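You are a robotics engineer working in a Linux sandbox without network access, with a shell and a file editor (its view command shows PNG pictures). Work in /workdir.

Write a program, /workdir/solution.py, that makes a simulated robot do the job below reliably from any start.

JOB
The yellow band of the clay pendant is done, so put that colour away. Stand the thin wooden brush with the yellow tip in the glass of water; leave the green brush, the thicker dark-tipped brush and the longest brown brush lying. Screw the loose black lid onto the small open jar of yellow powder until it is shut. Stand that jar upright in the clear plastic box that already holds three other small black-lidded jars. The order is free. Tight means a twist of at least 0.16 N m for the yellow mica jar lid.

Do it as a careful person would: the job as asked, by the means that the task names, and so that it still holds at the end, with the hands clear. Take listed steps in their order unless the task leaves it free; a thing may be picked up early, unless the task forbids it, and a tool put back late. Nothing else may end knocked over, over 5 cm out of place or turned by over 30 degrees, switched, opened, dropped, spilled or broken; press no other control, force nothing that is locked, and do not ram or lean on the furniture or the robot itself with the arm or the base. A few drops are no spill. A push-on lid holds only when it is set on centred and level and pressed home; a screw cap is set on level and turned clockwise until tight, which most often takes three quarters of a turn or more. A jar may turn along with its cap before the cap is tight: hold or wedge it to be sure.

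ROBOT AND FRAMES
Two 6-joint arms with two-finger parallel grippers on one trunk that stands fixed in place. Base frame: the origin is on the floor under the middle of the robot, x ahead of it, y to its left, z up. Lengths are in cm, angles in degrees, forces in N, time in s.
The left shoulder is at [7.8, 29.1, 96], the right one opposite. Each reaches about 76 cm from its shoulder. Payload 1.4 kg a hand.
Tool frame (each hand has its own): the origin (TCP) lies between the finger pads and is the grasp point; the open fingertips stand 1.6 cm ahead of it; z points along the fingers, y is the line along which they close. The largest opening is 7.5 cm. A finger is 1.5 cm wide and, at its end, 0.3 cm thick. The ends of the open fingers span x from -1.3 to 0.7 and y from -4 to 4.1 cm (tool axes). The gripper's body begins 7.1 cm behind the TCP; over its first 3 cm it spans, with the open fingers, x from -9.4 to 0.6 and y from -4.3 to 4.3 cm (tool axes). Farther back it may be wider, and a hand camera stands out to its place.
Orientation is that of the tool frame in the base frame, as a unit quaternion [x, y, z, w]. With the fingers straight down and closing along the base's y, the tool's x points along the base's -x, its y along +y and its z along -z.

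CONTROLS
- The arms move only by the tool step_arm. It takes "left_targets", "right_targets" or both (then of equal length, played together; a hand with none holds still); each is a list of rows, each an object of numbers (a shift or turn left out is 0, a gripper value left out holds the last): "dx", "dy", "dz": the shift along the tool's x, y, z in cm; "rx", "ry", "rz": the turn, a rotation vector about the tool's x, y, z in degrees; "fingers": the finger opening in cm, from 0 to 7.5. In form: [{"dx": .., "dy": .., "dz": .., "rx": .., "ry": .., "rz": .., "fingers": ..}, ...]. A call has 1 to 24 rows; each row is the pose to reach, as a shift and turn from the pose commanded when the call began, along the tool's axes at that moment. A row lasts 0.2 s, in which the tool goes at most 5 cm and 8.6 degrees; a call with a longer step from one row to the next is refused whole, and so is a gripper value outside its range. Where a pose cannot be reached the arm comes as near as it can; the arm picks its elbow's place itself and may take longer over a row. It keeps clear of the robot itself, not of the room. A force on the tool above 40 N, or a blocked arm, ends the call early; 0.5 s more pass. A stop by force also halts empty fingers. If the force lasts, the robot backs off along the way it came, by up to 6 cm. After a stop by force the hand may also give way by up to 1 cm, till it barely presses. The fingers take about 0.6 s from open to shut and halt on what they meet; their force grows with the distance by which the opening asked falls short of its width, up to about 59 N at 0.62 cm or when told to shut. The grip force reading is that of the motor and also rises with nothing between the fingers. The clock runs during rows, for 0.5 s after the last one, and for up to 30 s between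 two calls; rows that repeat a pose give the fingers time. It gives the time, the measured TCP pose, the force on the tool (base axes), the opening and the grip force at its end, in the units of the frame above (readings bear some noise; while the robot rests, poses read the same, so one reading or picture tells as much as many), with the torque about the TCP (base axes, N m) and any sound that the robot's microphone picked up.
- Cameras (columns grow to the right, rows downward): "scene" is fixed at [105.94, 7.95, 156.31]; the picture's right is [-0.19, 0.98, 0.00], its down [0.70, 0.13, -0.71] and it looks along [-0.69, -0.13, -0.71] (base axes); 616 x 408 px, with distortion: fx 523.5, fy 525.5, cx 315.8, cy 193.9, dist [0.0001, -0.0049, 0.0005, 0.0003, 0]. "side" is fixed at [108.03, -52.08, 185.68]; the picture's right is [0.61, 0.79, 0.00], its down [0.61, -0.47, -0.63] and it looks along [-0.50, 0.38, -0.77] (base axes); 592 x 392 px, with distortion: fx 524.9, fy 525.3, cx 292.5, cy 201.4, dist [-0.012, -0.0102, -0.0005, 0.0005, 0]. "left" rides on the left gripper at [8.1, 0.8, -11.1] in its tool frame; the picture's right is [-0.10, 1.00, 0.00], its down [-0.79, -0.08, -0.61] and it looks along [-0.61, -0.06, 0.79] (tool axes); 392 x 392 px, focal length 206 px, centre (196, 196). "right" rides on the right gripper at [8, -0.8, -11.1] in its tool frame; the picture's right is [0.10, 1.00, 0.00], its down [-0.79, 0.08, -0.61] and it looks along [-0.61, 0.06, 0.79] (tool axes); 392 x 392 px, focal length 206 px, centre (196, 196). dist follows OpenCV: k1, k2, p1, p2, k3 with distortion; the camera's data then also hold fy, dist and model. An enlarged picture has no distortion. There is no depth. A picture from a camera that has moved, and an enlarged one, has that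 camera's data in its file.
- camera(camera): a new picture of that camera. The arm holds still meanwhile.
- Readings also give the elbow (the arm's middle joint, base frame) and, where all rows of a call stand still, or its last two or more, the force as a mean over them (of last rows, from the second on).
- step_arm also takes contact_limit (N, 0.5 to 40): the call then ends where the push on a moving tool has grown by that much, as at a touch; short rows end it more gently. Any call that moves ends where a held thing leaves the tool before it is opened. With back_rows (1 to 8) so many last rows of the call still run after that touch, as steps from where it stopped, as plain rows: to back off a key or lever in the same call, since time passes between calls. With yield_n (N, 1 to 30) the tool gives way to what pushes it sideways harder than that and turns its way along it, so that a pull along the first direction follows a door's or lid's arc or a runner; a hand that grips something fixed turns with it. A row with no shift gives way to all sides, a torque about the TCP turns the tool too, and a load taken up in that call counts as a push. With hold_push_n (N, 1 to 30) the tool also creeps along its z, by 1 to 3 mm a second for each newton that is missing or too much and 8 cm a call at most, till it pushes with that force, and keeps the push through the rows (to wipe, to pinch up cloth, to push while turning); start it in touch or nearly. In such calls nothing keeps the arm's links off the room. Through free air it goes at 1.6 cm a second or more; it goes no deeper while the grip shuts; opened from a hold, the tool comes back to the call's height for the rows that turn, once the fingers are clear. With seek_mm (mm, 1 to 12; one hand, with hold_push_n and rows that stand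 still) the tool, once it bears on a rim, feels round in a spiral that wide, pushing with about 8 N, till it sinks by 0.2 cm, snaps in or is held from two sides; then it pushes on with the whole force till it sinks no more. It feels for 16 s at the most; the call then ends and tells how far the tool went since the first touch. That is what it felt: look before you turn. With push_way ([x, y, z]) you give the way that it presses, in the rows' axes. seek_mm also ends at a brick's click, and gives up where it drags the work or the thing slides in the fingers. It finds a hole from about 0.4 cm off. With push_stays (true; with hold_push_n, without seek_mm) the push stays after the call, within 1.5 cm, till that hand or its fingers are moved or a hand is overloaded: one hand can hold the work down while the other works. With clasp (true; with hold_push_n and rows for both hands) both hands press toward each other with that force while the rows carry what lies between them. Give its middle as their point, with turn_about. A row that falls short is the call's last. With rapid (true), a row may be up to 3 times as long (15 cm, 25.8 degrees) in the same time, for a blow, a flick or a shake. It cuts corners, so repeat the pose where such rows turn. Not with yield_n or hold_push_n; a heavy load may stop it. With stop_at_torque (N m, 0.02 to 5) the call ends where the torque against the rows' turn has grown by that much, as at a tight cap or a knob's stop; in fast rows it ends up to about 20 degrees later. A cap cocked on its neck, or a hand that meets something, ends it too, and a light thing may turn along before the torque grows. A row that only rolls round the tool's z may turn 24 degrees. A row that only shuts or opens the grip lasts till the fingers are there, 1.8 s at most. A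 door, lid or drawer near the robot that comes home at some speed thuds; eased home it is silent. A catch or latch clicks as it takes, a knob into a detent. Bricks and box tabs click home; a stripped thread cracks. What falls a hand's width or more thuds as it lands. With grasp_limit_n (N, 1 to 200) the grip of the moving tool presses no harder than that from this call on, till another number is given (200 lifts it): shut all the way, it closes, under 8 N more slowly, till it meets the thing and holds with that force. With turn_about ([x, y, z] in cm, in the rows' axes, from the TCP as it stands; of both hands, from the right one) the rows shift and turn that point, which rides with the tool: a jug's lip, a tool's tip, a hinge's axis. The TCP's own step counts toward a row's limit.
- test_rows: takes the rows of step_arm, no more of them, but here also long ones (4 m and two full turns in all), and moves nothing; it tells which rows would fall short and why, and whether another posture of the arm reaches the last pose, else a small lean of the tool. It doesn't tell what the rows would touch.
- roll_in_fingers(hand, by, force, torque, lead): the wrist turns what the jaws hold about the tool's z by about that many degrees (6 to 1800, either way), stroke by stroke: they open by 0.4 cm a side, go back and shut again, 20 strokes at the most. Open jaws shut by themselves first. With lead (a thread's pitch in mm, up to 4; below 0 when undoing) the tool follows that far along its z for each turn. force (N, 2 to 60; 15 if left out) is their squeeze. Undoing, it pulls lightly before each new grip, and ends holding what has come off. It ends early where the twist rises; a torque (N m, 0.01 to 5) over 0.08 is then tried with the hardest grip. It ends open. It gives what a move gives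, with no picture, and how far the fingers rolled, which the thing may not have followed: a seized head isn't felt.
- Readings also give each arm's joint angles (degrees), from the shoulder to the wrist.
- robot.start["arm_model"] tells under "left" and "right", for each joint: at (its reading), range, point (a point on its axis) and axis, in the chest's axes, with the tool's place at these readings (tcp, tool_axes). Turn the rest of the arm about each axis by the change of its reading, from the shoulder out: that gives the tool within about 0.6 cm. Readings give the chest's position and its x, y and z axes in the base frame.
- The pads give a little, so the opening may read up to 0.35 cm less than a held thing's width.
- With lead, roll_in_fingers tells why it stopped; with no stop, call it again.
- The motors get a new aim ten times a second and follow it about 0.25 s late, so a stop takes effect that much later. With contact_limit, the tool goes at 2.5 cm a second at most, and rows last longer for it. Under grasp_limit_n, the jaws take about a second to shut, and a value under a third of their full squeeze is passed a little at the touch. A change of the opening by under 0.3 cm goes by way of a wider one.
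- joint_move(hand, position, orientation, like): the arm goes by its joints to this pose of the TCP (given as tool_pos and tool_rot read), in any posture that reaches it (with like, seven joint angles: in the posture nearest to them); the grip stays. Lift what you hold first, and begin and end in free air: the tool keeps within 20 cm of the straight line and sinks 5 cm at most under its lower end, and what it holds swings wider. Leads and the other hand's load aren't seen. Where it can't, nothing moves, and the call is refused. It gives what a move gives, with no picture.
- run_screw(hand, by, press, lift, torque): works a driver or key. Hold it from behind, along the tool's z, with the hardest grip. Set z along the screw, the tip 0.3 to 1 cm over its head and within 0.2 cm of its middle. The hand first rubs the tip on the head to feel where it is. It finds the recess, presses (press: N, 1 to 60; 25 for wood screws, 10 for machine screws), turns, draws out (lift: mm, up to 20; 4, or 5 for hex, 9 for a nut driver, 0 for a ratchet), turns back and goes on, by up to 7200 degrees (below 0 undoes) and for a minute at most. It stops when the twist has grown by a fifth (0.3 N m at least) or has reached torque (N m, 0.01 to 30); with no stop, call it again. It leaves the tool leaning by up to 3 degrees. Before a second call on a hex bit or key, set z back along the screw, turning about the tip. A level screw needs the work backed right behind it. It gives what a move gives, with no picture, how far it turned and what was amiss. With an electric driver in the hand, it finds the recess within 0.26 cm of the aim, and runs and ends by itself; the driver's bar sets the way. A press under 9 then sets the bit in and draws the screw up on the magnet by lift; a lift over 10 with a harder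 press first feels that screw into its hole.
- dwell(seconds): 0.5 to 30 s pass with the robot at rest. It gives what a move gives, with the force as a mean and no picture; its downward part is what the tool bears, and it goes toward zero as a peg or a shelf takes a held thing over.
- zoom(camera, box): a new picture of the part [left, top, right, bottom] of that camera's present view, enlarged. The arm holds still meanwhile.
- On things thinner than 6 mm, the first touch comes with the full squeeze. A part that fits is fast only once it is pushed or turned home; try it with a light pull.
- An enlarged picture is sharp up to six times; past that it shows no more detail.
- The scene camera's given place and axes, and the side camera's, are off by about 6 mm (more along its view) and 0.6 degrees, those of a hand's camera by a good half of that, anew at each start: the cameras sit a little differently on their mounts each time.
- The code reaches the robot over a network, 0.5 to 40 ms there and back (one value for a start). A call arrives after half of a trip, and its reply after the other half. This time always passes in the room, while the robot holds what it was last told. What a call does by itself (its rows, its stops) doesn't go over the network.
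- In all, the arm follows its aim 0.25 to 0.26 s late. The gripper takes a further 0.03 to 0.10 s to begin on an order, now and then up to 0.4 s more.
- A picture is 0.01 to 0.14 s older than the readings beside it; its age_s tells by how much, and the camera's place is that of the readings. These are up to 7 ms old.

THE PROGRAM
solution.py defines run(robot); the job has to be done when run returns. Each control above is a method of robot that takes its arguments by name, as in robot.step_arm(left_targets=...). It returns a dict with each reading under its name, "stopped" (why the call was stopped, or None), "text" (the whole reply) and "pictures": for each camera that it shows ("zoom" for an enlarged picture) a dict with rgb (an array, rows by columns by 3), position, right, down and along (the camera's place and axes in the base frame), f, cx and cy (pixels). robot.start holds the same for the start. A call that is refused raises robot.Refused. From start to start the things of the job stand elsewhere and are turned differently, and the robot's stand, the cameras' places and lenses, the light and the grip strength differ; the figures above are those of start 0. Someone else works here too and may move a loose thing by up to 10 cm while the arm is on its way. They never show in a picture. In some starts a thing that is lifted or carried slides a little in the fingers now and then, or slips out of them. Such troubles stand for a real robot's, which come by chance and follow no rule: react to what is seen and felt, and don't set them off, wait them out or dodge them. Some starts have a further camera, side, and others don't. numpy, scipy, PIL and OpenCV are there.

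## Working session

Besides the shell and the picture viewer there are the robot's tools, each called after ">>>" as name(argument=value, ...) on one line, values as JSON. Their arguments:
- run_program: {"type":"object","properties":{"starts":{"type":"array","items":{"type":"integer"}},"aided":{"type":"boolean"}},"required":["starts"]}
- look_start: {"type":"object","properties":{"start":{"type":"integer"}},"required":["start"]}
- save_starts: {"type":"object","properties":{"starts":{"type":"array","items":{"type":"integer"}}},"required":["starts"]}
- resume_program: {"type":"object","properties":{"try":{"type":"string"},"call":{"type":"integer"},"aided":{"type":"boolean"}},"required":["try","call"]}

Start 0 reads:
time_s: 0.0
left_tool_pos: [28.72, 16.84, 99.94]
left_tool_rot: [0.003, 1.0, -0.002, -0.003]
left_force: [-0.3, -0.4, -0.6]
left_wrist_torque: [-0.01, -0.01, -0.02]
left_finger_gap: 7.51
left_grip_force: 0.1
left_joint angles: [25.8, 6.7, 0.0, 93.2, 80.3, 89.7, 25.3]
left_elbow: [10.6, 27.8, 122.2]
right_tool_pos: [31.1, -11.83, 99.77]
right_tool_rot: [-0.002, 1.0, 0.003, -0.001]
right_force: [-0.1, -0.5, 0.0]
right_wrist_torque: [0.02, -0.02, -0.01]
right_finger_gap: 7.51
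right_grip_force: 0.0
right_joint angles: [31.5, 16.5, 0.0, 81.6, 81.8, 89.7, 31.3]
right_elbow: [14.11, -24.99, 121.29]
chest position: [-0.01, -0.0, 96.01]
chest axes: [[1.0, -0.0002, 0.0], [0.0002, 1.0, 0.0], [0.0, 0.0, 1.0]]
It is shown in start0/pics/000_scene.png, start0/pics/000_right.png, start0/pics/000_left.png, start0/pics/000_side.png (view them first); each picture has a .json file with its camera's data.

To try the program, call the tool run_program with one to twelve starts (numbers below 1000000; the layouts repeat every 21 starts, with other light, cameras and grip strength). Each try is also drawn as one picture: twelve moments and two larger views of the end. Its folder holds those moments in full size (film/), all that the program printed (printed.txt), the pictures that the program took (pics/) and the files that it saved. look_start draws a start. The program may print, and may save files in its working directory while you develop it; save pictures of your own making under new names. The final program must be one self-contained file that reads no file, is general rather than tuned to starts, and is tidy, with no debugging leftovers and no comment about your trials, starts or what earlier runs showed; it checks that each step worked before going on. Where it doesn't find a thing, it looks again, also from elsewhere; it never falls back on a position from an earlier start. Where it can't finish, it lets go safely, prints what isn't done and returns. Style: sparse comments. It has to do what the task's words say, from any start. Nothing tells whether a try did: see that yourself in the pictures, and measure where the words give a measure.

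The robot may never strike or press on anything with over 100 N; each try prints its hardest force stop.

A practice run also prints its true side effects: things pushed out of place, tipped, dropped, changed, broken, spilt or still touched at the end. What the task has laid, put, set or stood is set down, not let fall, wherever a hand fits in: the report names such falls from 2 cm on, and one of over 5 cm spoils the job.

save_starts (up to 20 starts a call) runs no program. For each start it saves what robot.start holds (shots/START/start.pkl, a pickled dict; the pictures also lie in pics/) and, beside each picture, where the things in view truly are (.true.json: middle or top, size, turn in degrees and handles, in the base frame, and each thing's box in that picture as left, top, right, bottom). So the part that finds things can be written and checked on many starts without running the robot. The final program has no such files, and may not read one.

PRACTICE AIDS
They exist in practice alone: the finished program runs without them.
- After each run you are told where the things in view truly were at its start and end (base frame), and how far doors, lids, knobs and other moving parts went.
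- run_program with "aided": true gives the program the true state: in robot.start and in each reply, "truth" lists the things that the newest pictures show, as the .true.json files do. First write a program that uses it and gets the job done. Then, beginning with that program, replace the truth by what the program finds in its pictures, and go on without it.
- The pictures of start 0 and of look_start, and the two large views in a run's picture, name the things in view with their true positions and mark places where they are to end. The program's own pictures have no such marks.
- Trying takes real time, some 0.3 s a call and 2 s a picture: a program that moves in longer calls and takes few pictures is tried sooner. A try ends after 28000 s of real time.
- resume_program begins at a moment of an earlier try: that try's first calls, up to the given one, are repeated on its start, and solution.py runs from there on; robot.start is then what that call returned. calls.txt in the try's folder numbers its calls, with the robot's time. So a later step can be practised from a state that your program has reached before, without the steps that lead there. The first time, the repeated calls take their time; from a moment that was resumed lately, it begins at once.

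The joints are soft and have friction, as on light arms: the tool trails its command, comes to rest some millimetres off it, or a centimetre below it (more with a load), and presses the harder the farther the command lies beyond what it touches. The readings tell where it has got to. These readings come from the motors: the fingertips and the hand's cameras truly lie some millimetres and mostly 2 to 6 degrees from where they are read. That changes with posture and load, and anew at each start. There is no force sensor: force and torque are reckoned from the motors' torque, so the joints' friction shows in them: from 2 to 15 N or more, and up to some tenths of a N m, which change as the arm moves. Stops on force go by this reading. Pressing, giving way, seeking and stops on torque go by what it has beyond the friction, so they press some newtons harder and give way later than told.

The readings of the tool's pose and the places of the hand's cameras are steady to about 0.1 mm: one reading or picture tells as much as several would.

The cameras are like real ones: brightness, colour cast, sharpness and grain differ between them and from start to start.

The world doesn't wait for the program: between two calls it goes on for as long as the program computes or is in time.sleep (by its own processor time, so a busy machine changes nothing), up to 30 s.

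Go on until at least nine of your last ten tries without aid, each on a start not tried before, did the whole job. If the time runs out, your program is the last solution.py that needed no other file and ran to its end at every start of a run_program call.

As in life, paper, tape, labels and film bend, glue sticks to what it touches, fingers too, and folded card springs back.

```bash
cd /workdir; ls -laR . | head -50; nproc; free -g; python3 -c "import numpy, scipy, cv2, PIL; print(numpy.__version__, scipy.__version__, cv2.__version__, PIL.__version__)"; python3 --version
```

```text
.:
total 16
drwxr-xr-x  4 agent agent 4096 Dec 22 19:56 .
drwxr-xr-x 22 root  root  4096 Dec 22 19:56 ..
drwxr-xr-x  2 agent agent 4096 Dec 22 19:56 pics
drwxr-xr-x  3 agent agent 4096 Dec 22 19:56 start0

./pics:
total 8
drwxr-xr-x 2 agent agent 4096 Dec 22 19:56 .
drwxr-xr-x 4 agent agent 4096 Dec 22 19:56 ..

./start0:
total 12
drwxr-xr-x 3 agent agent 4096 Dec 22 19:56 .
drwxr-xr-x 4 agent agent 4096 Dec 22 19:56 ..
drwxr-xr-x 2 agent agent 4096 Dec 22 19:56 pics

./start0/pics:
total 1156
drwxr-xr-x 2 agent agent   4096 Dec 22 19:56 .
drwxr-xr-x 3 agent agent   4096 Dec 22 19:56 ..
-rw-r--r-- 1 agent agent    198 Jan  1  1970 000_left.json
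-rw-r--r-- 1 agent agent 230960 Jan  1  1970 000_left.png
-rw-r--r-- 1 agent agent    197 Jan  1  1970 000_right.json
-rw-r--r-- 1 agent agent 218337 Jan  1  1970 000_right.png
-rw-r--r-- 1 agent agent    272 Jan  1  1970 000_scene.json
-rw-r--r-- 1 agent agent 332820 Jan  1  1970 000_scene.png
-rw-r--r-- 1 agent agent    274 Jan  1  1970 000_side.json
-rw-r--r-- 1 agent agent 366912 Jan  1  1970 000_side.png
2
               total        used        free      shared  buff/cache   available
Mem:               3           0           3           0           0           3
Swap:              0           0           0
2.3.5 1.16.1 4.12.0 12.3.0
Python 3.13.15
```

View /workdir/start0/pics/000_scene.png

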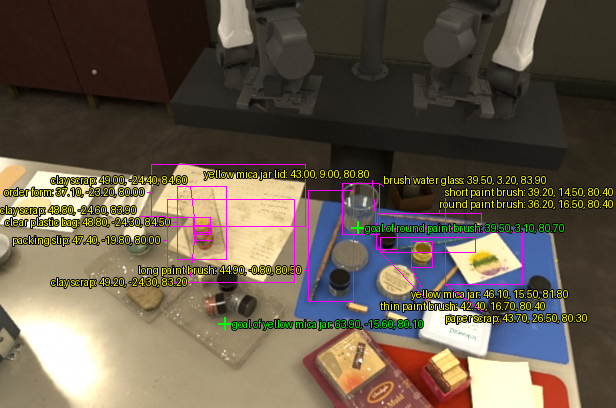

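View /workdir/start0/pics/000_side.png

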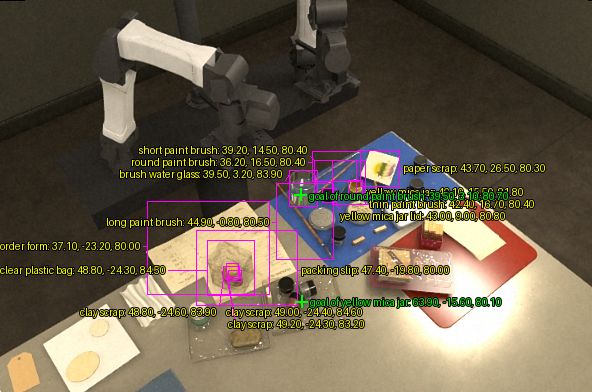

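View /workdir/start0/pics/000_left.png

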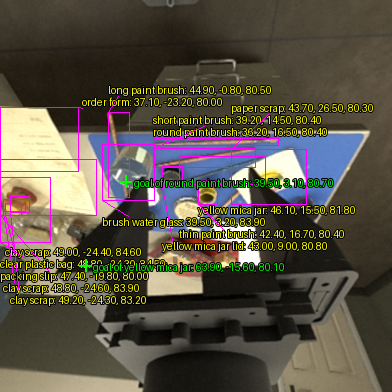

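View /workdir/start0/pics/000_right.png

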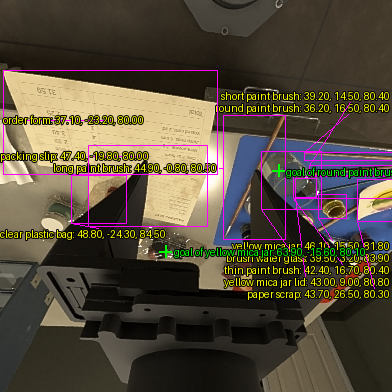

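>>> save_starts(starts=[0,1,2,3,4,5,6,7,8,9,10,11,12,13,14,15,16,17,18,19])

```text
shots/0: start.pkl, pics/000_scene.true.json, pics/000_right.true.json, pics/000_left.true.json, pics/000_side.true.json
shots/1: start.pkl, pics/000_scene.true.json, pics/000_right.true.json, pics/000_left.true.json, pics/000_side.true.json
shots/2: start.pkl, pics/000_scene.true.json, pics/000_right.true.json, pics/000_left.true.json, pics/000_side.true.json
shots/3: start.pkl, pics/000_scene.true.json, pics/000_right.true.json, pics/000_left.true.json, pics/000_side.true.json
shots/4: start.pkl, pics/000_scene.true.json, pics/000_right.true.json, pics/000_left.true.json, pics/000_side.true.json
shots/5: start.pkl, pics/000_scene.true.json, pics/000_right.true.json, pics/000_left.true.json, pics/000_side.true.json
shots/6: start.pkl, pics/000_scene.true.json, pics/000_right.true.json, pics/000_left.true.json, pics/000_side.true.json
shots/7: start.pkl, pics/000_scene.true.json, pics/000_right.true.json, pics/000_left.true.json, pics/000_side.true.json
shots/8: start.pkl, pics/000_scene.true.json, pics/000_right.true.json, pics/000_left.true.json, pics/000_side.true.json
shots/9: start.pkl, pics/000_scene.true.json, pics/000_right.true.json, pics/000_left.true.json, pics/000_side.true.json
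shots/10: start.pkl, pics/000_scene.true.json, pics/000_right.true.json, pics/000_left.true.json, pics/000_side.true.json
shots/11: start.pkl, pics/000_scene.true.json, pics/000_right.true.json, pics/000_left.true.json, pics/000_side.true.json
shots/12: start.pkl, pics/000_scene.true.json, pics/000_right.true.json, pics/000_left.true.json, pics/000_side.true.json
shots/13: start.pkl, pics/000_scene.true.json, pics/000_right.true.json, pics/000_left.true.json, pics/000_side.true.json
shots/14: start.pkl, pics/000_scene.true.json, pics/000_right.true.json, pics/000_left.true.json, pics/000_side.true.json
shots/15: start.pkl, pics/000_scene.true.json, pics/000_right.true.json, pics/000_left.true.json, pics/000_side.true.json
shots/16: start.pkl, pics/000_scene.true.json, pics/000_right.true.json, pics/000_left.true.json, pics/000_side.true.json
shots/17: start.pkl, pics/000_scene.true.json, pics/000_right.true.json, pics/000_left.true.json, pics/000_side.true.json
shots/18: start.pkl, pics/000_scene.true.json, pics/000_right.true.json, pics/000_left.true.json, pics/000_side.true.json
shots/19: start.pkl, pics/000_scene.true.json, pics/000_right.true.json, pics/000_left.true.json, pics/000_side.true.json
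```

```bash
cd /workdir; cat start0/pics/*.json; echo; ls -R shots | head -40
```

```text
{"position": [20.71, 17.68, 111.13], "right": [0.1049, 0.9945, -0.0058], "down": [0.7894, -0.0797, 0.6087], "along": [0.6049, -0.0684, -0.7934], "f": 206.3, "cx": 196.0, "cy": 196.0, "age_s": 0.043}{"position": [22.97, -12.67, 110.87], "right": [-0.1006, 0.9949, 0.0047], "down": [0.7877, 0.0768, 0.6112], "along": [0.6078, 0.0652, -0.7915], "f": 206.3, "cx": 196.0, "cy": 196.0, "age_s": 0.027}{"position": [105.94, 7.95, 156.31], "right": [-0.1903, 0.9817, 0.0], "down": [0.696, 0.1349, -0.7053], "along": [-0.6924, -0.1342, -0.709], "f": 523.5, "cx": 315.8, "cy": 193.9, "fy": 525.5, "dist": [0.0001, -0.0049, 0.0005, 0.0003, 0], "model": "radial", "age_s": 0.033}{"position": [108.03, -52.08, 185.68], "right": [0.6079, 0.794, 0.0], "down": [0.6146, -0.4706, -0.6331], "along": [-0.5027, 0.3849, -0.774], "f": 524.9, "cx": 292.5, "cy": 201.4, "fy": 525.3, "dist": [-0.012, -0.0102, -0.0005, 0.0005, 0], "model": "radial", "age_s": 0.034}
shots:
0
1
10
11
12
13
14
15
16
17
18
19
2
3
4
5
6
7
8
9

shots/0:
pics
start.pkl

shots/0/pics:
000_left.json
000_left.png
000_left.true.json
000_right.json
000_right.png
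000_right.true.json
000_scene.json
000_scene.png
000_scene.true.json
000_side.json
000_side.png
000_side.true.json
```

```bash
cd /workdir; cat shots/0/pics/000_scene.true.json; echo; python3 -c "
import pickle
d=pickle.load(open('shots/0/start.pkl','rb'))
for k,v in d.items():
    if k=='pictures':
        for c,p in v.items(): print(c,{a:(b if a!='rgb' else b.shape) for a,b in p.items()})
    else: print(k, v)
"
```

```text
{"time_s": 0.0, "things": [{"name": "round paint brush", "centre": [36.2, 16.5, 80.4], "size": [20.0, 0.6, 0.6], "yaw": 92.0, "tilt": 0, "foot_top_z": [80.0, 80.7], "box": [377, 213, 481, 226]}, {"name": "water cup", "top": [39.5, 3.1, 80.7], "size": [4.1, 4.1], "yaw": -90.0}, {"name": "yellow mica jar", "centre": [46.1, 15.5, 81.8], "size": [3.5, 3.5, 3.3], "yaw": 161.0, "tilt": 0, "foot_top_z": [80.1, 83.4], "box": [411, 241, 432, 267]}, {"name": "clear pigment box", "top": [63.9, -15.6, 80.1], "size": [15.3, 11.3], "yaw": -116.0}, {"name": "short paint brush", "centre": [39.2, 14.5, 80.4], "size": [17.8, 0.7, 0.7], "yaw": -79.0, "tilt": 0, "foot_top_z": [80.0, 80.8], "box": [370, 227, 464, 231]}, {"name": "brush water glass", "centre": [39.5, 3.2, 83.9], "size": [6.8, 6.6, 7.5], "yaw": -90.0, "tilt": 1, "foot_top_z": [80.1, 87.7], "box": [342, 183, 379, 234]}, {"name": "order form", "centre": [37.1, -23.2, 80.0], "corners": [[44.6, -9.5, 80.0], [30.6, -9.0, 80.1], [29.6, -36.9, 80.0], [43.6, -37.4, 80.0]], "top_z": 80.2, "own_corners": [[30.6, -9.0, 80.1], [29.6, -36.9, 80.0], [43.6, -37.4, 80.0], [44.6, -9.5, 80.0]], "lies_open": 1.0, "box": [151, 164, 305, 226]}, {"name": "thin paint brush", "centre": [42.4, 16.7, 80.4], "size": [18.3, 0.5, 0.5], "yaw": -69.0, "tilt": 0, "foot_top_z": [80.0, 80.7], "box": [380, 237, 475, 252]}, {"name": "yellow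 mica jar lid", "centre": [43.0, 9.0, 80.8], "size": [3.6, 3.6, 1.4], "yaw": -90.0, "tilt": 0, "foot_top_z": [80.1, 81.6], "box": [376, 229, 397, 249]}, {"name": "long paint brush", "centre": [44.9, -0.8, 80.5], "size": [27.8, 0.8, 0.8], "yaw": -7.0, "tilt": 1, "foot_top_z": [80.0, 81.0], "box": [308, 190, 353, 301]}, {"name": "clay scrap", "centre": [49.0, -24.4, 84.6], "size": [3.2, 2.5, 0.7], "yaw": 168.0, "tilt": 1, "foot_top_z": [84.3, 85.0], "box": [194, 217, 210, 232]}, {"name": "clear plastic bag", "centre": [48.8, -24.3, 84.5], "corners": [[53.3, -25.1, 81.7], [50.7, -20.2, 83.3], [44.3, -23.5, 89.6], [47.0, -28.5, 81.7]], "top_z": 89.6, "box": [177, 186, 226, 259]}, {"name": "packing slip", "centre": [47.4, -19.8, 80.0], "corners": [[55.9, -11.3, 80.0], [42.7, -8.7, 80.0], [38.9, -28.3, 80.0], [52.1, -30.9, 80.0]], "top_z": 80.1, "own_corners": [[42.7, -8.7, 80.0], [38.9, -28.3, 80.0], [52.1, -30.9, 80.0], [55.9, -11.3, 80.0]], "lies_open": 1.0, "box": [167, 199, 294, 282]}, {"name": "clay scrap", "centre": [48.8, -24.6, 83.9], "size": [3.5, 2.9, 0.8], "yaw": -124.0, "tilt": 1, "foot_top_z": [83.5, 84.3], "box": [193, 217, 210, 234]}, {"name": "paper scrap", "centre": [43.7, 26.5, 80.3], "corners": [[50.2, 23.9, 80.8], [44.3, 33.4, 80.4], [37.3, 29.0, 80.7], [43.1, 19.7, 81.3]], "top_z": 81.3, "own_corners": [[37.3, 29.0, 80.7], [43.1, 19.7, 81.3], [50.2, 23.9, 80.8], [44.3, 33.4, 80.4]], "lies_open": 1.0, "box": [445, 232, 522, 284]}, {"name": "clay scrap", "centre": [49.2, -24.3, 83.2], "size": [4.2, 2.9, 0.7], "yaw": -170.0, "tilt": 1, "foot_top_z": [82.8, 83.5], "box": [194, 225, 211, 240]}]}
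stopped None
text time_s: 0.0
left_tool_pos: [28.72, 16.84, 99.94]
left_tool_rot: [0.003, 1.0, -0.002, -0.003]
left_force: [-0.3, -0.4, -0.6]
left_wrist_torque: [-0.01, -0.01, -0.02]
left_finger_gap: 7.51
left_grip_force: 0.1
left_joint angles: [25.8, 6.7, 0.0, 93.2, 80.3, 89.7, 25.3]
left_elbow: [10.6, 27.8, 122.2]
right_tool_pos: [31.1, -11.83, 99.77]
right_tool_rot: [-0.002, 1.0, 0.003, -0.001]
right_force: [-0.1, -0.5, 0.0]
right_wrist_torque: [0.02, -0.02, -0.01]
right_finger_gap: 7.51
right_grip_force: 0.0
right_joint angles: [31.5, 16.5, 0.0, 81.6, 81.8, 89.7, 31.3]
right_elbow: [14.11, -24.99, 121.29]
chest position: [-0.01, -0.0, 96.01]
chest axes: [[1.0, -0.0002, 0.0], [0.0002, 1.0, 0.0], [0.0, 0.0, 1.0]]
time_s 0.0
left_tool_pos [28.72, 16.84, 99.94]
left_tool_rot [0.003, 1.0, -0.002, -0.003]
left_force [-0.3, -0.4, -0.6]
left_wrist_torque [-0.01, -0.01, -0.02]
left_finger_gap 7.51
left_grip_force 0.1
left_joint angles [25.8, 6.7, 0.0, 93.2, 80.3, 89.7, 25.3]
left_elbow [10.6, 27.8, 122.2]
right_tool_pos [31.1, -11.83, 99.77]
right_tool_rot [-0.002, 1.0, 0.003, -0.001]
right_force [-0.1, -0.5, 0.0]
right_wrist_torque [0.02, -0.02, -0.01]
right_finger_gap 7.51
right_grip_force 0.0
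right_joint angles [31.5, 16.5, 0.0, 81.6, 81.8, 89.7, 31.3]
right_elbow [14.11, -24.99, 121.29]
chest position [-0.01, -0.0, 96.01]
chest axes [[1.0, -0.0002, 0.0], [0.0002, 1.0, 0.0], [0.0, 0.0, 1.0]]
scene {'position': array([105.94,   7.95, 156.31]), 'right': array([-0.1903,  0.9817,  0.    ]), 'down': array([ 0.696 ,  0.1349, -0.7053]), 'along': array([-0.6924, -0.1342, -0.709 ]), 'f': 523.5, 'cx': 315.8, 'cy': 193.9, 'fy': 525.5, 'dist': array([ 0.0001, -0.0049,  0.0005,  0.0003,  0.    ]), 'model': 'radial', 'age_s': 0.033, 'rgb': (408, 616, 3)}
right {'position': array([ 22.97, -12.67, 110.87]), 'right': array([-0.1006,  0.9949,  0.0047]), 'down': array([0.7877, 0.0768, 0.6112]), 'along': array([ 0.6078,  0.0652, -0.7915]), 'f': 206.3, 'cx': 196.0, 'cy': 196.0, 'age_s': 0.027, 'rgb': (392, 392, 3)}
left {'position': array([ 20.71,  17.68, 111.13]), 'right': array([ 0.1049,  0.9945, -0.0058]), 'down': array([ 0.7894, -0.0797,  0.6087]), 'along': array([ 0.6049, -0.0684, -0.7934]), 'f': 206.3, 'cx': 196.0, 'cy': 196.0, 'age_s': 0.043, 'rgb': (392, 392, 3)}
side {'position': array([108.03, -52.08, 185.68]), 'right': array([0.6079, 0.794 , 0.    ]), 'down': array([ 0.6146, -0.4706, -0.6331]), 'along': array([-0.5027,  0.3849, -0.774 ]), 'f': 524.9, 'cx': 292.5, 'cy': 201.4, 'fy': 525.3, 'dist': array([-0.012 , -0.0102, -0.0005,  0.0005,  0.    ]), 'model': 'radial', 'age_s': 0.034, 'rgb': (392, 592, 3)}
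arm_model {'left': {'at': [25.76, 6.66, 0.0, 93.16, 80.31, 89.67, 25.33], 'range': [[-148.0, 173.0], [-88.0, 118.0], [0.0, 0.0], [2.0, 175.0], [-88.0, 88.0], [2.0, 178.0], [-118.0, 118.0]], 'point': [[6.0, 30.0, -4.09], [7.8, 29.13, 0.0], [7.8, 29.13, 0.0], [10.56, 27.8, 26.22], [33.22, 16.86, 27.95], [36.77, 15.15, 20.54], [33.19, 16.86, 17.02]], 'axis': [[0.0, 0.0, -1.0], [0.4346, 0.9006, 0.0], [0.0, 0.0, 0.0], [0.4346, 0.9006, 0.0], [0.4346, 0.9006, 0.0], [0.9006, -0.4346, -0.0023], [0.0046, 0.0041, 1.0]], 'slides': [False, False, False, False, False, False, False], 'tcp': [28.73, 16.83, 3.94], 'tool_axes': [[-1.0, 0.0075, 0.0046], [0.0074, 1.0, -0.0042], [-0.0046, -0.0041, -1.0]]}, 'right': {'at': [31.5, 16.5, 0.0, 81.62, 81.78, 89.7, 31.32], 'range': [[-148.0, 173.0], [-88.0, 118.0], [0.0, 0.0], [2.0, 175.0], [-88.0, 88.0], [2.0, 178.0], [-118.0, 118.0]], 'point': [[6.0, -30.0, -4.09], [7.7, -28.95, 0.0], [7.7, -28.95, 0.0], [14.1, -25.04, 25.31], [35.5, -11.92, 27.79], [38.88, -9.85, 20.4], [35.51, -11.9, 16.86]], 'axis': [[0.0, 0.0, 1.0], [-0.5225, 0.8527, 0.0], [0.0, 0.0, 0.0], [-0.5225, 0.8527, 0.0], [-0.5225, 0.8527, 0.0], [-0.8527, -0.5225, -0.0018], [-0.0012, 0.0055, -1.0]], 'slides': [False, False, False, False, False, False, False], 'tcp': [31.09, -11.84, 3.77], 'tool_axes': [[-1.0, -0.0032, 0.0012], [-0.0031, 1.0, 0.0055], [-0.0012, 0.0055, -1.0]]}}
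```

```bash
cd /workdir; mkdir -p tmp; python3 -c "
from PIL import Image
im=Image.open('shots/0/pics/000_scene.png'); im=im.crop((60,130,616,408)).resize((556*3,278*3),Image.LANCZOS); im.save('tmp/a.png')
im=Image.open('shots/0/pics/000_side.png'); im=im.crop((140,120,500,380)).resize((360*4,260*4),Image.LANCZOS); im.save('tmp/b.png')
"
```

```text
(no output)
```

View /workdir/tmp/a.png

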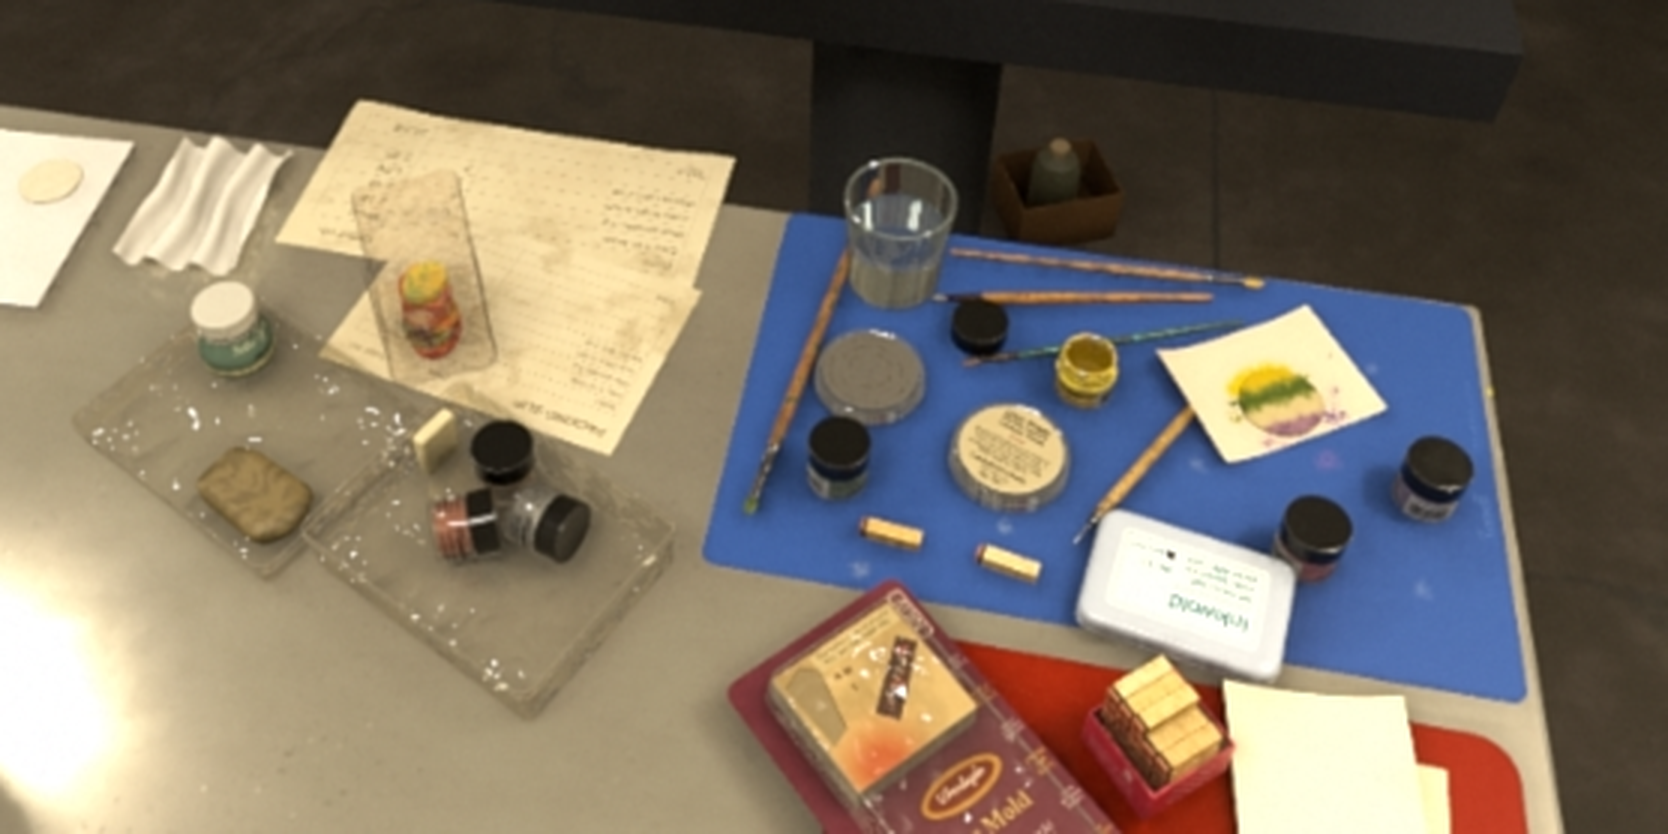

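```bash
cd /workdir; python3 -c "
from PIL import Image, ImageDraw
for g in range(0,20,6):
    W=Image.new('RGB',(616*3,408*2))
    for i in range(g,min(g+6,20)):
        im=Image.open(f'shots/{i}/pics/000_scene.png').convert('RGB'); ImageDraw.Draw(im).text((5,5),str(i)+str(im.size),fill='white')
        W.paste(im,((i-g)%3*616,(i-g)//3*408))
    W.save(f'tmp/m{g}.png')
"
python3 - <<'E'
import json,glob,pickle
for i in range(20):
    T={}
    for f in glob.glob(f'/workdir/shots/{i}/pics/*.true.json'):
        for t in json.load(open(f))['things']: T.setdefault(t['name'],t)
    d=pickle.load(open(f'/workdir/shots/{i}/start.pkl','rb'))
    print(i, d['pictures']['scene']['position'], d['pictures']['scene']['f'], d['pictures']['scene']['rgb'].shape, d['chest position'], d['left_tool_pos'], d['right_tool_pos'], 'side' in d['pictures'])
    for n in ['round paint brush','short paint brush','thin paint brush','long paint brush','yellow mica jar','yellow mica jar lid','brush water glass','clear pigment box']:
        t=T.get(n)
        print('    ',n, None if not t else (t.get('centre',t.get('top')),t['size'],t['yaw']))
E
```

```text
0 [105.94   7.95 156.31] 523.5 (408, 616, 3) [-0.01, -0.0, 96.01] [28.72, 16.84, 99.94] [31.1, -11.83, 99.77] True
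     round paint brush ([36.2, 16.5, 80.4], [20.0, 0.6, 0.6], 92.0)
     short paint brush ([39.2, 14.5, 80.4], [17.8, 0.7, 0.7], -79.0)
     thin paint brush ([42.4, 16.7, 80.4], [18.3, 0.5, 0.5], -69.0)
     long paint brush ([44.9, -0.8, 80.5], [27.8, 0.8, 0.8], -7.0)
     yellow mica jar ([46.1, 15.5, 81.8], [3.5, 3.5, 3.3], 161.0)
     yellow mica jar lid ([43.0, 9.0, 80.8], [3.6, 3.6, 1.4], -90.0)
     brush water glass ([39.5, 3.2, 83.9], [6.8, 6.6, 7.5], -90.0)
     clear pigment box ([63.9, -15.6, 80.1], [15.3, 11.3], -116.0)
1 [ 82.4   89.16 162.19] 565.3 (408, 616, 3) [0.0, -0.0, 96.0] [30.61, 12.94, 99.79] [30.25, -14.85, 100.09] True
     round paint brush ([31.2, 11.5, 80.4], [20.0, 0.6, 0.6], 92.0)
     short paint brush ([34.2, 9.5, 80.4], [17.8, 0.7, 0.7], -79.0)
     thin paint brush ([37.4, 11.7, 80.4], [18.3, 0.5, 0.5], -69.0)
     long paint brush ([39.9, -5.8, 80.5], [27.8, 0.8, 0.8], -7.0)
     yellow mica jar ([41.1, 10.5, 81.8], [3.5, 3.5, 3.3], 161.0)
     yellow mica jar lid ([38.0, 4.0, 80.8], [3.6, 3.6, 1.4], -90.0)
     brush water glass ([34.5, -1.8, 83.9], [6.8, 6.6, 7.5], -90.0)
     clear pigment box ([58.9, -20.6, 80.1], [15.3, 11.3], -116.0)
2 [109.37   3.73 152.28] 534.9 (408, 616, 3) [-0.01, 0.0, 96.01] [30.69, 13.22, 99.77] [26.05, -8.34, 99.79] True
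     round paint brush ([36.2, 11.5, 80.4], [20.0, 0.6, 0.6], 92.0)
     short paint brush ([39.2, 9.5, 80.4], [17.8, 0.7, 0.7], -79.0)
     thin paint brush ([42.4, 11.7, 80.4], [18.3, 0.5, 0.5], -69.0)
     long paint brush ([44.9, -5.8, 80.5], [27.8, 0.8, 0.8], -7.0)
     yellow mica jar ([46.1, 10.6, 81.8], [3.5, 3.5, 3.3], 161.0)
     yellow mica jar lid ([43.0, 4.0, 80.8], [3.6, 3.6, 1.4], -90.0)
     brush water glass ([39.5, -1.8, 83.9], [6.8, 6.6, 7.5], -90.0)
     clear pigment box ([63.9, -20.6, 80.1], [15.3, 11.3], -116.0)
3 [ 95.44 -14.54 164.61] 424.5 (408, 616, 3) [0.01, -0.01, 95.99] [32.86, 22.22, 99.81] [26.64, -6.37, 99.86] True
     round paint brush ([36.2, 16.5, 80.4], [20.0, 0.6, 0.6], 92.0)
     short paint brush ([39.2, 14.5, 80.4], [17.8, 0.7, 0.7], -79.0)
     thin paint brush ([42.4, 16.7, 80.4], [18.3, 0.5, 0.5], -69.0)
     long paint brush ([44.9, -0.8, 80.5], [27.8, 0.8, 0.8], -7.0)
     yellow mica jar ([46.1, 15.5, 81.8], [3.5, 3.5, 3.3], 161.0)
     yellow mica jar lid ([43.0, 9.0, 80.8], [3.6, 3.6, 1.4], -90.0)
     brush water glass ([39.5, 3.2, 83.9], [6.8, 6.6, 7.5], -90.0)
     clear pigment box ([63.9, -15.6, 80.1], [15.3, 11.3], -116.0)
4 [102.13   7.71 154.21] 555.8 (408, 616, 3) [0.0, -0.0, 95.99] [30.34, 13.8, 99.78] [29.47, -15.14, 99.69] True
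     round paint brush ([31.2, 11.5, 80.4], [20.0, 0.6, 0.6], 92.0)
     short paint brush ([34.2, 9.5, 80.4], [17.8, 0.7, 0.7], -79.0)
     thin paint brush ([37.4, 11.7, 80.4], [18.3, 0.5, 0.5], -69.0)
     long paint brush ([39.9, -5.8, 80.5], [27.8, 0.8, 0.8], -7.0)
     yellow mica jar ([41.1, 10.5, 81.8], [3.5, 3.5, 3.3], 161.0)
     yellow mica jar lid ([38.0, 4.0, 80.8], [3.6, 3.6, 1.4], -90.0)
     brush water glass ([34.5, -1.8, 83.9], [6.8, 6.6, 7.5], -90.0)
     clear pigment box ([58.9, -20.6, 80.1], [15.3, 11.3], -116.0)
5 [ 96.12  16.65 162.55] 565.3 (408, 616, 3) [0.0, 0.01, 96.0] [31.0, 12.45, 99.82] [31.46, -11.51, 99.79] True
     round paint brush ([36.2, 11.5, 80.4], [20.0, 0.6, 0.6], 92.0)
     short paint brush ([39.2, 9.5, 80.4], [17.8, 0.7, 0.7], -79.0)
     thin paint brush ([42.4, 11.7, 80.4], [18.3, 0.5, 0.5], -69.0)
     long paint brush ([44.9, -5.8, 80.5], [27.8, 0.8, 0.8], -7.0)
     yellow mica jar ([46.1, 10.5, 81.8], [3.5, 3.5, 3.3], 161.0)
     yellow mica jar lid ([43.0, 4.0, 80.8], [3.6, 3.6, 1.4], -90.0)
     brush water glass ([39.5, -1.8, 83.9], [6.8, 6.6, 7.5], -90.0)
     clear pigment box ([63.9, -20.6, 80.1], [15.3, 11.3], -116.0)
6 [ 84.32  39.13 156.55] 565.3 (408, 616, 3) [-0.0, 0.01, 96.01] [25.8, 9.13, 99.76] [25.73, -9.35, 99.74] True
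     round paint brush ([31.2, 11.5, 80.4], [20.0, 0.6, 0.6], 92.0)
     short paint brush ([34.2, 9.5, 80.4], [17.8, 0.7, 0.7], -79.0)
     thin paint brush ([37.4, 11.7, 80.4], [18.3, 0.5, 0.5], -69.0)
     long paint brush ([39.9, -5.8, 80.5], [27.8, 0.8, 0.8], -7.0)
     yellow mica jar ([41.1, 10.5, 81.8], [3.5, 3.5, 3.3], 161.0)
     yellow mica jar lid ([38.0, 4.0, 80.8], [3.6, 3.6, 1.4], -90.0)
     brush water glass ([34.5, -1.8, 83.9], [6.8, 6.6, 7.5], -90.0)
     clear pigment box ([58.9, -20.6, 80.1], [15.3, 11.3], -116.0)
7 [ 97.55 -24.31 161.6 ] 415.3 (408, 616, 3) [-0.01, 0.0, 96.01] [30.63, 13.68, 99.77] [30.19, -13.92, 99.72] True
     round paint brush ([36.2, 11.5, 80.4], [20.0, 0.6, 0.6], 92.0)
     short paint brush ([39.2, 9.5, 80.4], [17.8, 0.7, 0.7], -79.0)
     thin paint brush ([42.4, 11.7, 80.4], [18.3, 0.5, 0.5], -69.0)
     long paint brush ([44.9, -5.8, 80.5], [27.8, 0.8, 0.8], -7.0)
     yellow mica jar ([46.1, 10.5, 81.8], [3.5, 3.5, 3.3], 161.0)
     yellow mica jar lid ([43.0, 4.0, 80.8], [3.6, 3.6, 1.4], -90.0)
     brush water glass ([39.5, -1.8, 83.9], [6.8, 6.6, 7.5], -90.0)
     clear pigment box ([63.9, -20.6, 80.1], [15.3, 11.3], -116.0)
8 [139.24   2.17 164.16] 565.3 (408, 616, 3) [0.01, 0.01, 96.0] [29.66, 14.97, 99.76] [29.45, -15.33, 99.71] True
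     round paint brush ([31.2, 11.5, 80.4], [20.0, 0.6, 0.6], 92.0)
     short paint brush ([34.2, 9.5, 80.4], [17.8, 0.7, 0.7], -79.0)
     thin paint brush ([37.4, 11.7, 80.4], [18.3, 0.5, 0.5], -69.0)
     long paint brush ([39.9, -5.8, 80.5], [27.8, 0.8, 0.8], -7.0)
     yellow mica jar ([41.1, 10.5, 81.8], [3.5, 3.5, 3.3], 161.0)
     yellow mica jar lid ([38.0, 4.0, 80.8], [3.6, 3.6, 1.4], -90.0)
     brush water glass ([34.5, -1.8, 83.9], [6.8, 6.6, 7.5], -90.0)
     clear pigment box ([58.9, -20.6, 80.1], [15.3, 11.3], -116.0)
9 [ 94.96   0.24 166.55] 502.3 (408, 616, 3) [-0.01, -0.02, 95.99] [29.24, 15.9, 99.77] [31.21, -11.71, 99.73] True
     round paint brush ([36.2, 11.5, 80.4], [20.0, 0.6, 0.6], 92.0)
     short paint brush ([39.2, 9.5, 80.4], [17.8, 0.7, 0.7], -79.0)
     thin paint brush ([42.4, 11.7, 80.4], [18.3, 0.5, 0.5], -69.0)
     long paint brush ([44.9, -5.8, 80.5], [27.8, 0.8, 0.8], -7.0)
     yellow mica jar ([46.1, 10.6, 81.8], [3.5, 3.5, 3.3], 161.0)
     yellow mica jar lid ([43.0, 4.0, 80.8], [3.6, 3.6, 1.4], -90.0)
     brush water glass ([39.5, -1.8, 83.9], [6.8, 6.6, 7.5], -90.0)
     clear pigment box ([63.9, -20.6, 80.1], [15.3, 11.3], -116.0)
10 [ 83.36 -30.95 166.31] 395.6 (408, 616, 3) [-0.0, -0.0, 95.99] [29.93, 14.18, 99.75] [30.58, -12.96, 99.78] True
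     round paint brush ([31.2, 11.5, 80.4], [20.0, 0.6, 0.6], 92.0)
     short paint brush ([34.2, 9.5, 80.4], [17.8, 0.7, 0.7], -79.0)
     thin paint brush ([37.4, 11.7, 80.4], [18.3, 0.5, 0.5], -69.0)
     long paint brush ([39.9, -5.8, 80.5], [27.8, 0.8, 0.8], -7.0)
     yellow mica jar ([41.1, 10.5, 81.8], [3.5, 3.5, 3.3], 161.0)
     yellow mica jar lid ([38.0, 4.0, 80.8], [3.6, 3.6, 1.4], -90.0)
     brush water glass ([34.5, -1.8, 83.9], [6.8, 6.6, 7.5], -90.0)
     clear pigment box ([58.9, -20.6, 80.1], [15.3, 11.3], -116.0)
11 [ 92.84  -5.28 168.26] 467.6 (408, 616, 3) [0.01, -0.01, 96.0] [30.17, 14.43, 99.77] [30.9, -12.79, 99.81] True
     round paint brush ([36.2, 11.5, 80.4], [20.0, 0.6, 0.6], 92.0)
     short paint brush ([39.2, 9.5, 80.4], [17.8, 0.7, 0.7], -79.0)
     thin paint brush ([42.4, 11.7, 80.4], [18.3, 0.5, 0.5], -69.0)
     long paint brush ([44.9, -5.8, 80.5], [27.8, 0.8, 0.8], -7.0)
     yellow mica jar ([46.1, 10.5, 81.8], [3.5, 3.5, 3.3], 161.0)
     yellow mica jar lid ([43.0, 4.0, 80.8], [3.6, 3.6, 1.4], -90.0)
     brush water glass ([39.5, -1.8, 83.9], [6.8, 6.6, 7.5], -90.0)
     clear pigment box ([63.9, -20.6, 80.1], [15.3, 11.3], -116.0)
12 [ 66.14  61.85 146.62] 565.3 (408, 616, 3) [-0.0, 0.01, 95.99] [31.8, 10.22, 99.82] [25.81, -8.72, 99.7] True
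     round paint brush ([31.2, 11.5, 80.4], [20.0, 0.6, 0.6], 92.0)
     short paint brush ([34.2, 9.5, 80.4], [17.8, 0.7, 0.7], -79.0)
     thin paint brush ([37.4, 11.7, 80.4], [18.3, 0.5, 0.5], -69.0)
     long paint brush ([39.9, -5.8, 80.5], [27.8, 0.8, 0.8], -7.0)
     yellow mica jar ([41.1, 10.6, 81.8], [3.5, 3.5, 3.3], 161.0)
     yellow mica jar lid ([38.0, 4.0, 80.8], [3.6, 3.6, 1.4], -90.0)
     brush water glass ([34.5, -1.8, 83.9], [6.8, 6.6, 7.5], -90.0)
     clear pigment box ([58.9, -20.6, 80.1], [15.3, 11.3], -116.0)
13 [102.8  -41.34 196.74] 543.4 (408, 616, 3) [-0.02, -0.01, 96.01] [29.35, 16.14, 99.76] [31.11, -11.8, 99.76] True
     round paint brush ([36.2, 11.5, 80.4], [20.0, 0.6, 0.6], 92.0)
     short paint brush ([39.2, 9.5, 80.4], [17.8, 0.7, 0.7], -79.0)
     thin paint brush ([42.4, 11.7, 80.4], [18.3, 0.5, 0.5], -69.0)
     long paint brush ([44.9, -5.8, 80.5], [27.8, 0.8, 0.8], -7.0)
     yellow mica jar ([46.1, 10.6, 81.8], [3.5, 3.5, 3.3], 161.0)
     yellow mica jar lid ([43.0, 4.0, 80.8], [3.6, 3.6, 1.4], -90.0)
     brush water glass ([39.5, -1.8, 83.9], [6.8, 6.6, 7.5], -90.0)
     clear pigment box ([63.9, -20.6, 80.1], [15.3, 11.3], -116.0)
14 [ 88.4  -33.54 161.52] 402.6 (408, 616, 3) [0.0, 0.01, 95.99] [31.22, 11.53, 99.83] [30.31, -13.8, 99.79] True
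     round paint brush ([31.2, 11.5, 80.4], [20.0, 0.6, 0.6], 92.0)
     short paint brush ([34.2, 9.5, 80.4], [17.8, 0.7, 0.7], -79.0)
     thin paint brush ([37.4, 11.7, 80.4], [18.3, 0.5, 0.5], -69.0)
     long paint brush ([39.9, -5.8, 80.5], [27.8, 0.8, 0.8], -7.0)
     yellow mica jar ([41.1, 10.5, 81.8], [3.5, 3.5, 3.3], 161.0)
     yellow mica jar lid ([38.0, 4.0, 80.8], [3.6, 3.6, 1.4], -90.0)
     brush water glass ([34.5, -1.8, 83.9], [6.8, 6.6, 7.5], -90.0)
     clear pigment box ([58.9, -20.6, 80.1], [15.3, 11.3], -116.0)
15 [ 98.48  39.95 146.67] 565.3 (408, 616, 3) [-0.01, 0.01, 96.01] [31.16, 11.56, 99.79] [30.19, -14.99, 100.07] True
     round paint brush ([36.2, 11.5, 80.4], [20.0, 0.6, 0.6], 92.0)
     short paint brush ([39.2, 9.5, 80.4], [17.8, 0.7, 0.7], -79.0)
     thin paint brush ([42.4, 11.7, 80.4], [18.3, 0.5, 0.5], -69.0)
     long paint brush ([44.9, -5.8, 80.5], [27.8, 0.8, 0.8], -7.0)
     yellow mica jar ([46.1, 10.5, 81.8], [3.5, 3.5, 3.3], 161.0)
     yellow mica jar lid ([43.0, 4.0, 80.8], [3.6, 3.6, 1.4], -90.0)
     brush water glass ([39.5, -1.8, 83.9], [6.8, 6.6, 7.5], -90.0)
     clear pigment box ([63.9, -20.6, 80.1], [15.3, 11.3], -116.0)
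16 [102.9   42.31 139.02] 565.3 (408, 616, 3) [-0.0, -0.02, 95.98] [30.02, 14.27, 99.8] [30.39, -13.59, 99.74] True
     round paint brush ([36.2, 11.5, 80.4], [20.0, 0.6, 0.6], 92.0)
     short paint brush ([39.2, 9.5, 80.4], [17.8, 0.7, 0.7], -79.0)
     thin paint brush ([42.4, 11.7, 80.4], [18.3, 0.5, 0.5], -69.0)
     long paint brush ([44.9, -5.8, 80.5], [27.8, 0.8, 0.8], -7.0)
     yellow mica jar ([46.1, 10.5, 81.8], [3.5, 3.5, 3.3], 161.0)
     yellow mica jar lid ([43.0, 4.0, 80.8], [3.6, 3.6, 1.4], -90.0)
     brush water glass ([39.5, -1.8, 83.9], [6.8, 6.6, 7.5], -90.0)
     clear pigment box ([63.9, -20.6, 80.1], [15.3, 11.3], -116.0)
17 [105.79 -48.05 192.04] 549.0 (408, 616, 3) [0.01, -0.0, 96.0] [25.34, 9.84, 102.5] [26.45, -7.93, 102.63] True
     round paint brush ([36.2, 11.5, 80.4], [20.0, 0.6, 0.6], 92.0)
     short paint brush ([39.2, 9.5, 80.4], [17.8, 0.7, 0.7], -79.0)
     thin paint brush ([42.4, 11.7, 80.4], [18.3, 0.5, 0.5], -69.0)
     long paint brush ([44.9, -5.8, 80.5], [27.8, 0.8, 0.8], -7.0)
     yellow mica jar ([46.1, 10.5, 81.8], [3.5, 3.5, 3.3], 161.0)
     yellow mica jar lid ([43.0, 4.0, 80.8], [3.6, 3.6, 1.4], -90.0)
     brush water glass ([39.5, -1.8, 83.9], [6.8, 6.6, 7.5], -90.0)
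     clear pigment box ([63.9, -20.6, 80.1], [15.3, 11.3], -116.0)
18 [ 89.71 -25.25 167.34] 401.2 (408, 616, 3) [-0.01, -0.01, 95.98] [29.7, 15.39, 99.72] [29.59, -15.19, 99.71] True
     round paint brush ([36.2, 11.5, 80.4], [20.0, 0.6, 0.6], 92.0)
     short paint brush ([39.2, 9.5, 80.4], [17.8, 0.7, 0.7], -79.0)
     thin paint brush ([42.4, 11.7, 80.4], [18.3, 0.5, 0.5], -69.0)
     long paint brush ([44.9, -5.8, 80.5], [27.8, 0.8, 0.8], -7.0)
     yellow mica jar ([46.1, 10.5, 81.8], [3.5, 3.5, 3.3], 161.0)
     yellow mica jar lid ([43.0, 4.0, 80.8], [3.6, 3.6, 1.4], -90.0)
     brush water glass ([39.5, -1.8, 83.9], [6.8, 6.6, 7.5], -90.0)
     clear pigment box ([63.9, -20.6, 80.1], [15.3, 11.3], -116.0)
19 [105.03 -10.06 157.43] 462.0 (408, 616, 3) [-0.0, 0.01, 95.98] [29.63, 15.56, 99.74] [24.68, -11.79, 103.04] True
     round paint brush ([36.2, 11.5, 80.4], [20.0, 0.6, 0.6], 92.0)
     short paint brush ([39.2, 9.5, 80.4], [17.8, 0.7, 0.7], -79.0)
     thin paint brush ([42.4, 11.7, 80.4], [18.3, 0.5, 0.5], -69.0)
     long paint brush None
     yellow mica jar ([46.1, 10.5, 81.8], [3.5, 3.5, 3.3], 161.0)
     yellow mica jar lid ([43.0, 4.0, 80.8], [3.6, 3.6, 1.4], -90.0)
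     brush water glass ([39.5, -1.8, 83.9], [6.8, 6.6, 7.5], -90.0)
     clear pigment box ([63.9, -20.6, 80.1], [15.3, 11.3], -116.0)
```

View /workdir/tmp/m0.png

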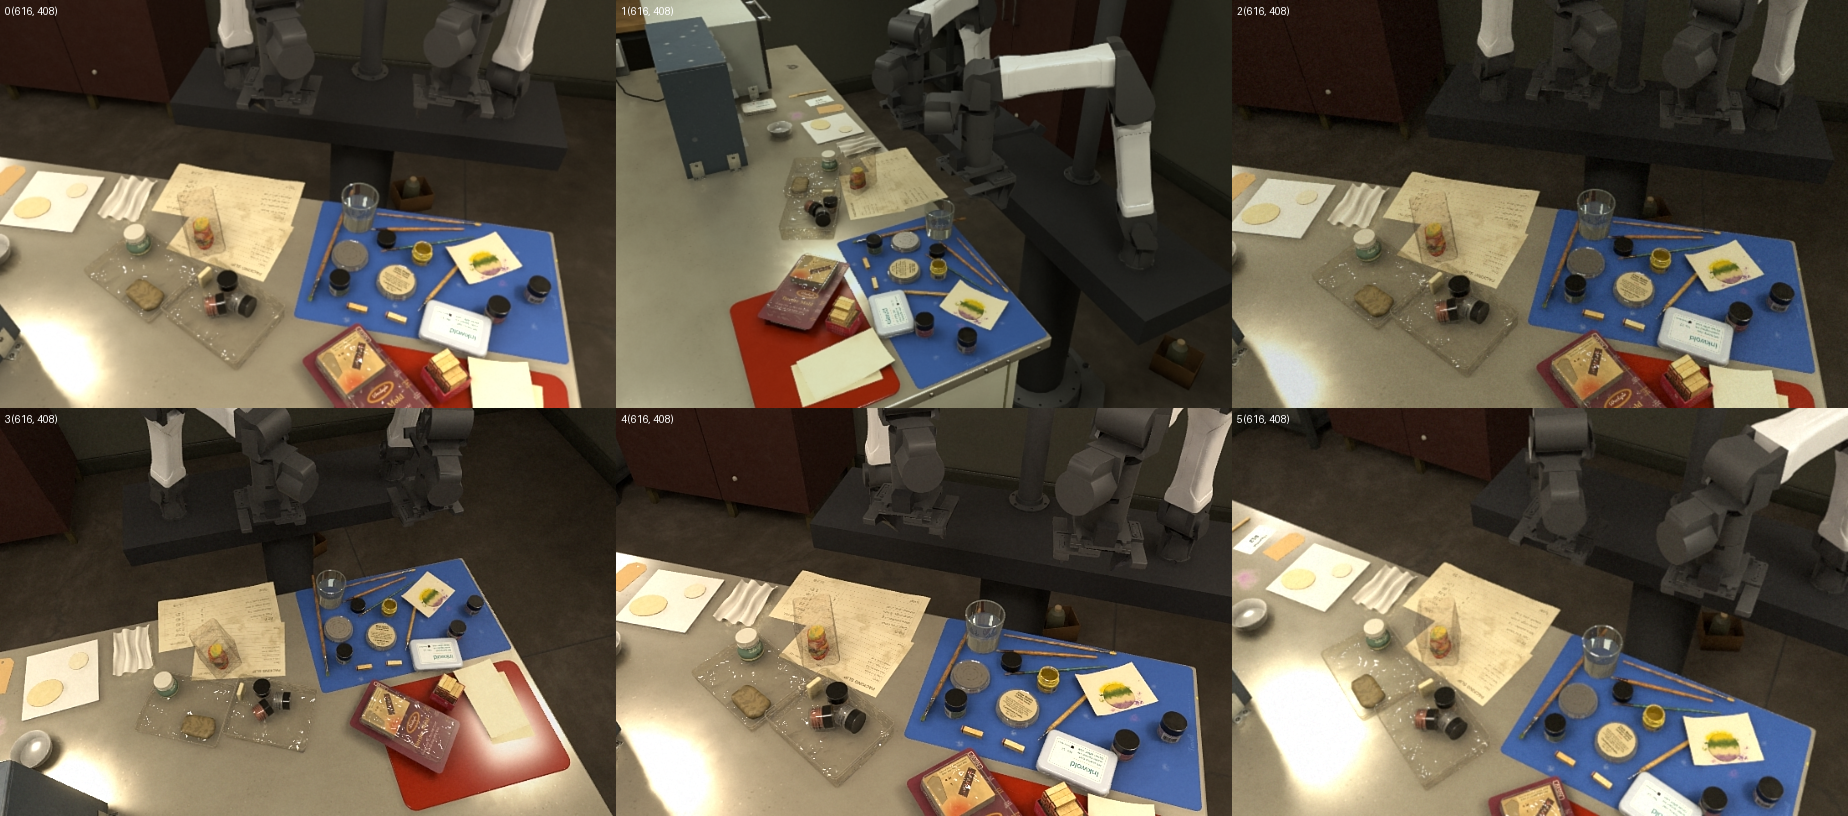

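>>> save_starts(starts=[20,21,22,23,41,100,101,102,1003,5004,77777,123456,500000,999999])

```text
shots/20: start.pkl, pics/000_scene.true.json, pics/000_right.true.json, pics/000_left.true.json, pics/000_side.true.json
shots/21: start.pkl, pics/000_scene.true.json, pics/000_right.true.json, pics/000_left.true.json, pics/000_side.true.json
shots/22: start.pkl, pics/000_scene.true.json, pics/000_right.true.json, pics/000_left.true.json, pics/000_side.true.json
shots/23: start.pkl, pics/000_scene.true.json, pics/000_right.true.json, pics/000_left.true.json, pics/000_side.true.json
shots/41: start.pkl, pics/000_scene.true.json, pics/000_right.true.json, pics/000_left.true.json, pics/000_side.true.json
shots/100: start.pkl, pics/000_scene.true.json, pics/000_right.true.json, pics/000_left.true.json, pics/000_side.true.json
shots/101: start.pkl, pics/000_scene.true.json, pics/000_right.true.json, pics/000_left.true.json, pics/000_side.true.json
shots/102: start.pkl, pics/000_scene.true.json, pics/000_right.true.json, pics/000_left.true.json, pics/000_side.true.json
shots/1003: start.pkl, pics/000_scene.true.json, pics/000_right.true.json, pics/000_left.true.json, pics/000_side.true.json
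shots/5004: start.pkl, pics/000_scene.true.json, pics/000_right.true.json, pics/000_left.true.json, pics/000_side.true.json
shots/77777: start.pkl, pics/000_scene.true.json, pics/000_right.true.json, pics/000_left.true.json, pics/000_side.true.json
shots/123456: start.pkl, pics/000_scene.true.json, pics/000_right.true.json, pics/000_left.true.json, pics/000_side.true.json
shots/500000: start.pkl, pics/000_scene.true.json, pics/000_right.true.json, pics/000_left.true.json, pics/000_side.true.json
shots/999999: start.pkl, pics/000_scene.true.json, pics/000_right.true.json, pics/000_left.true.json, pics/000_side.true.json
```

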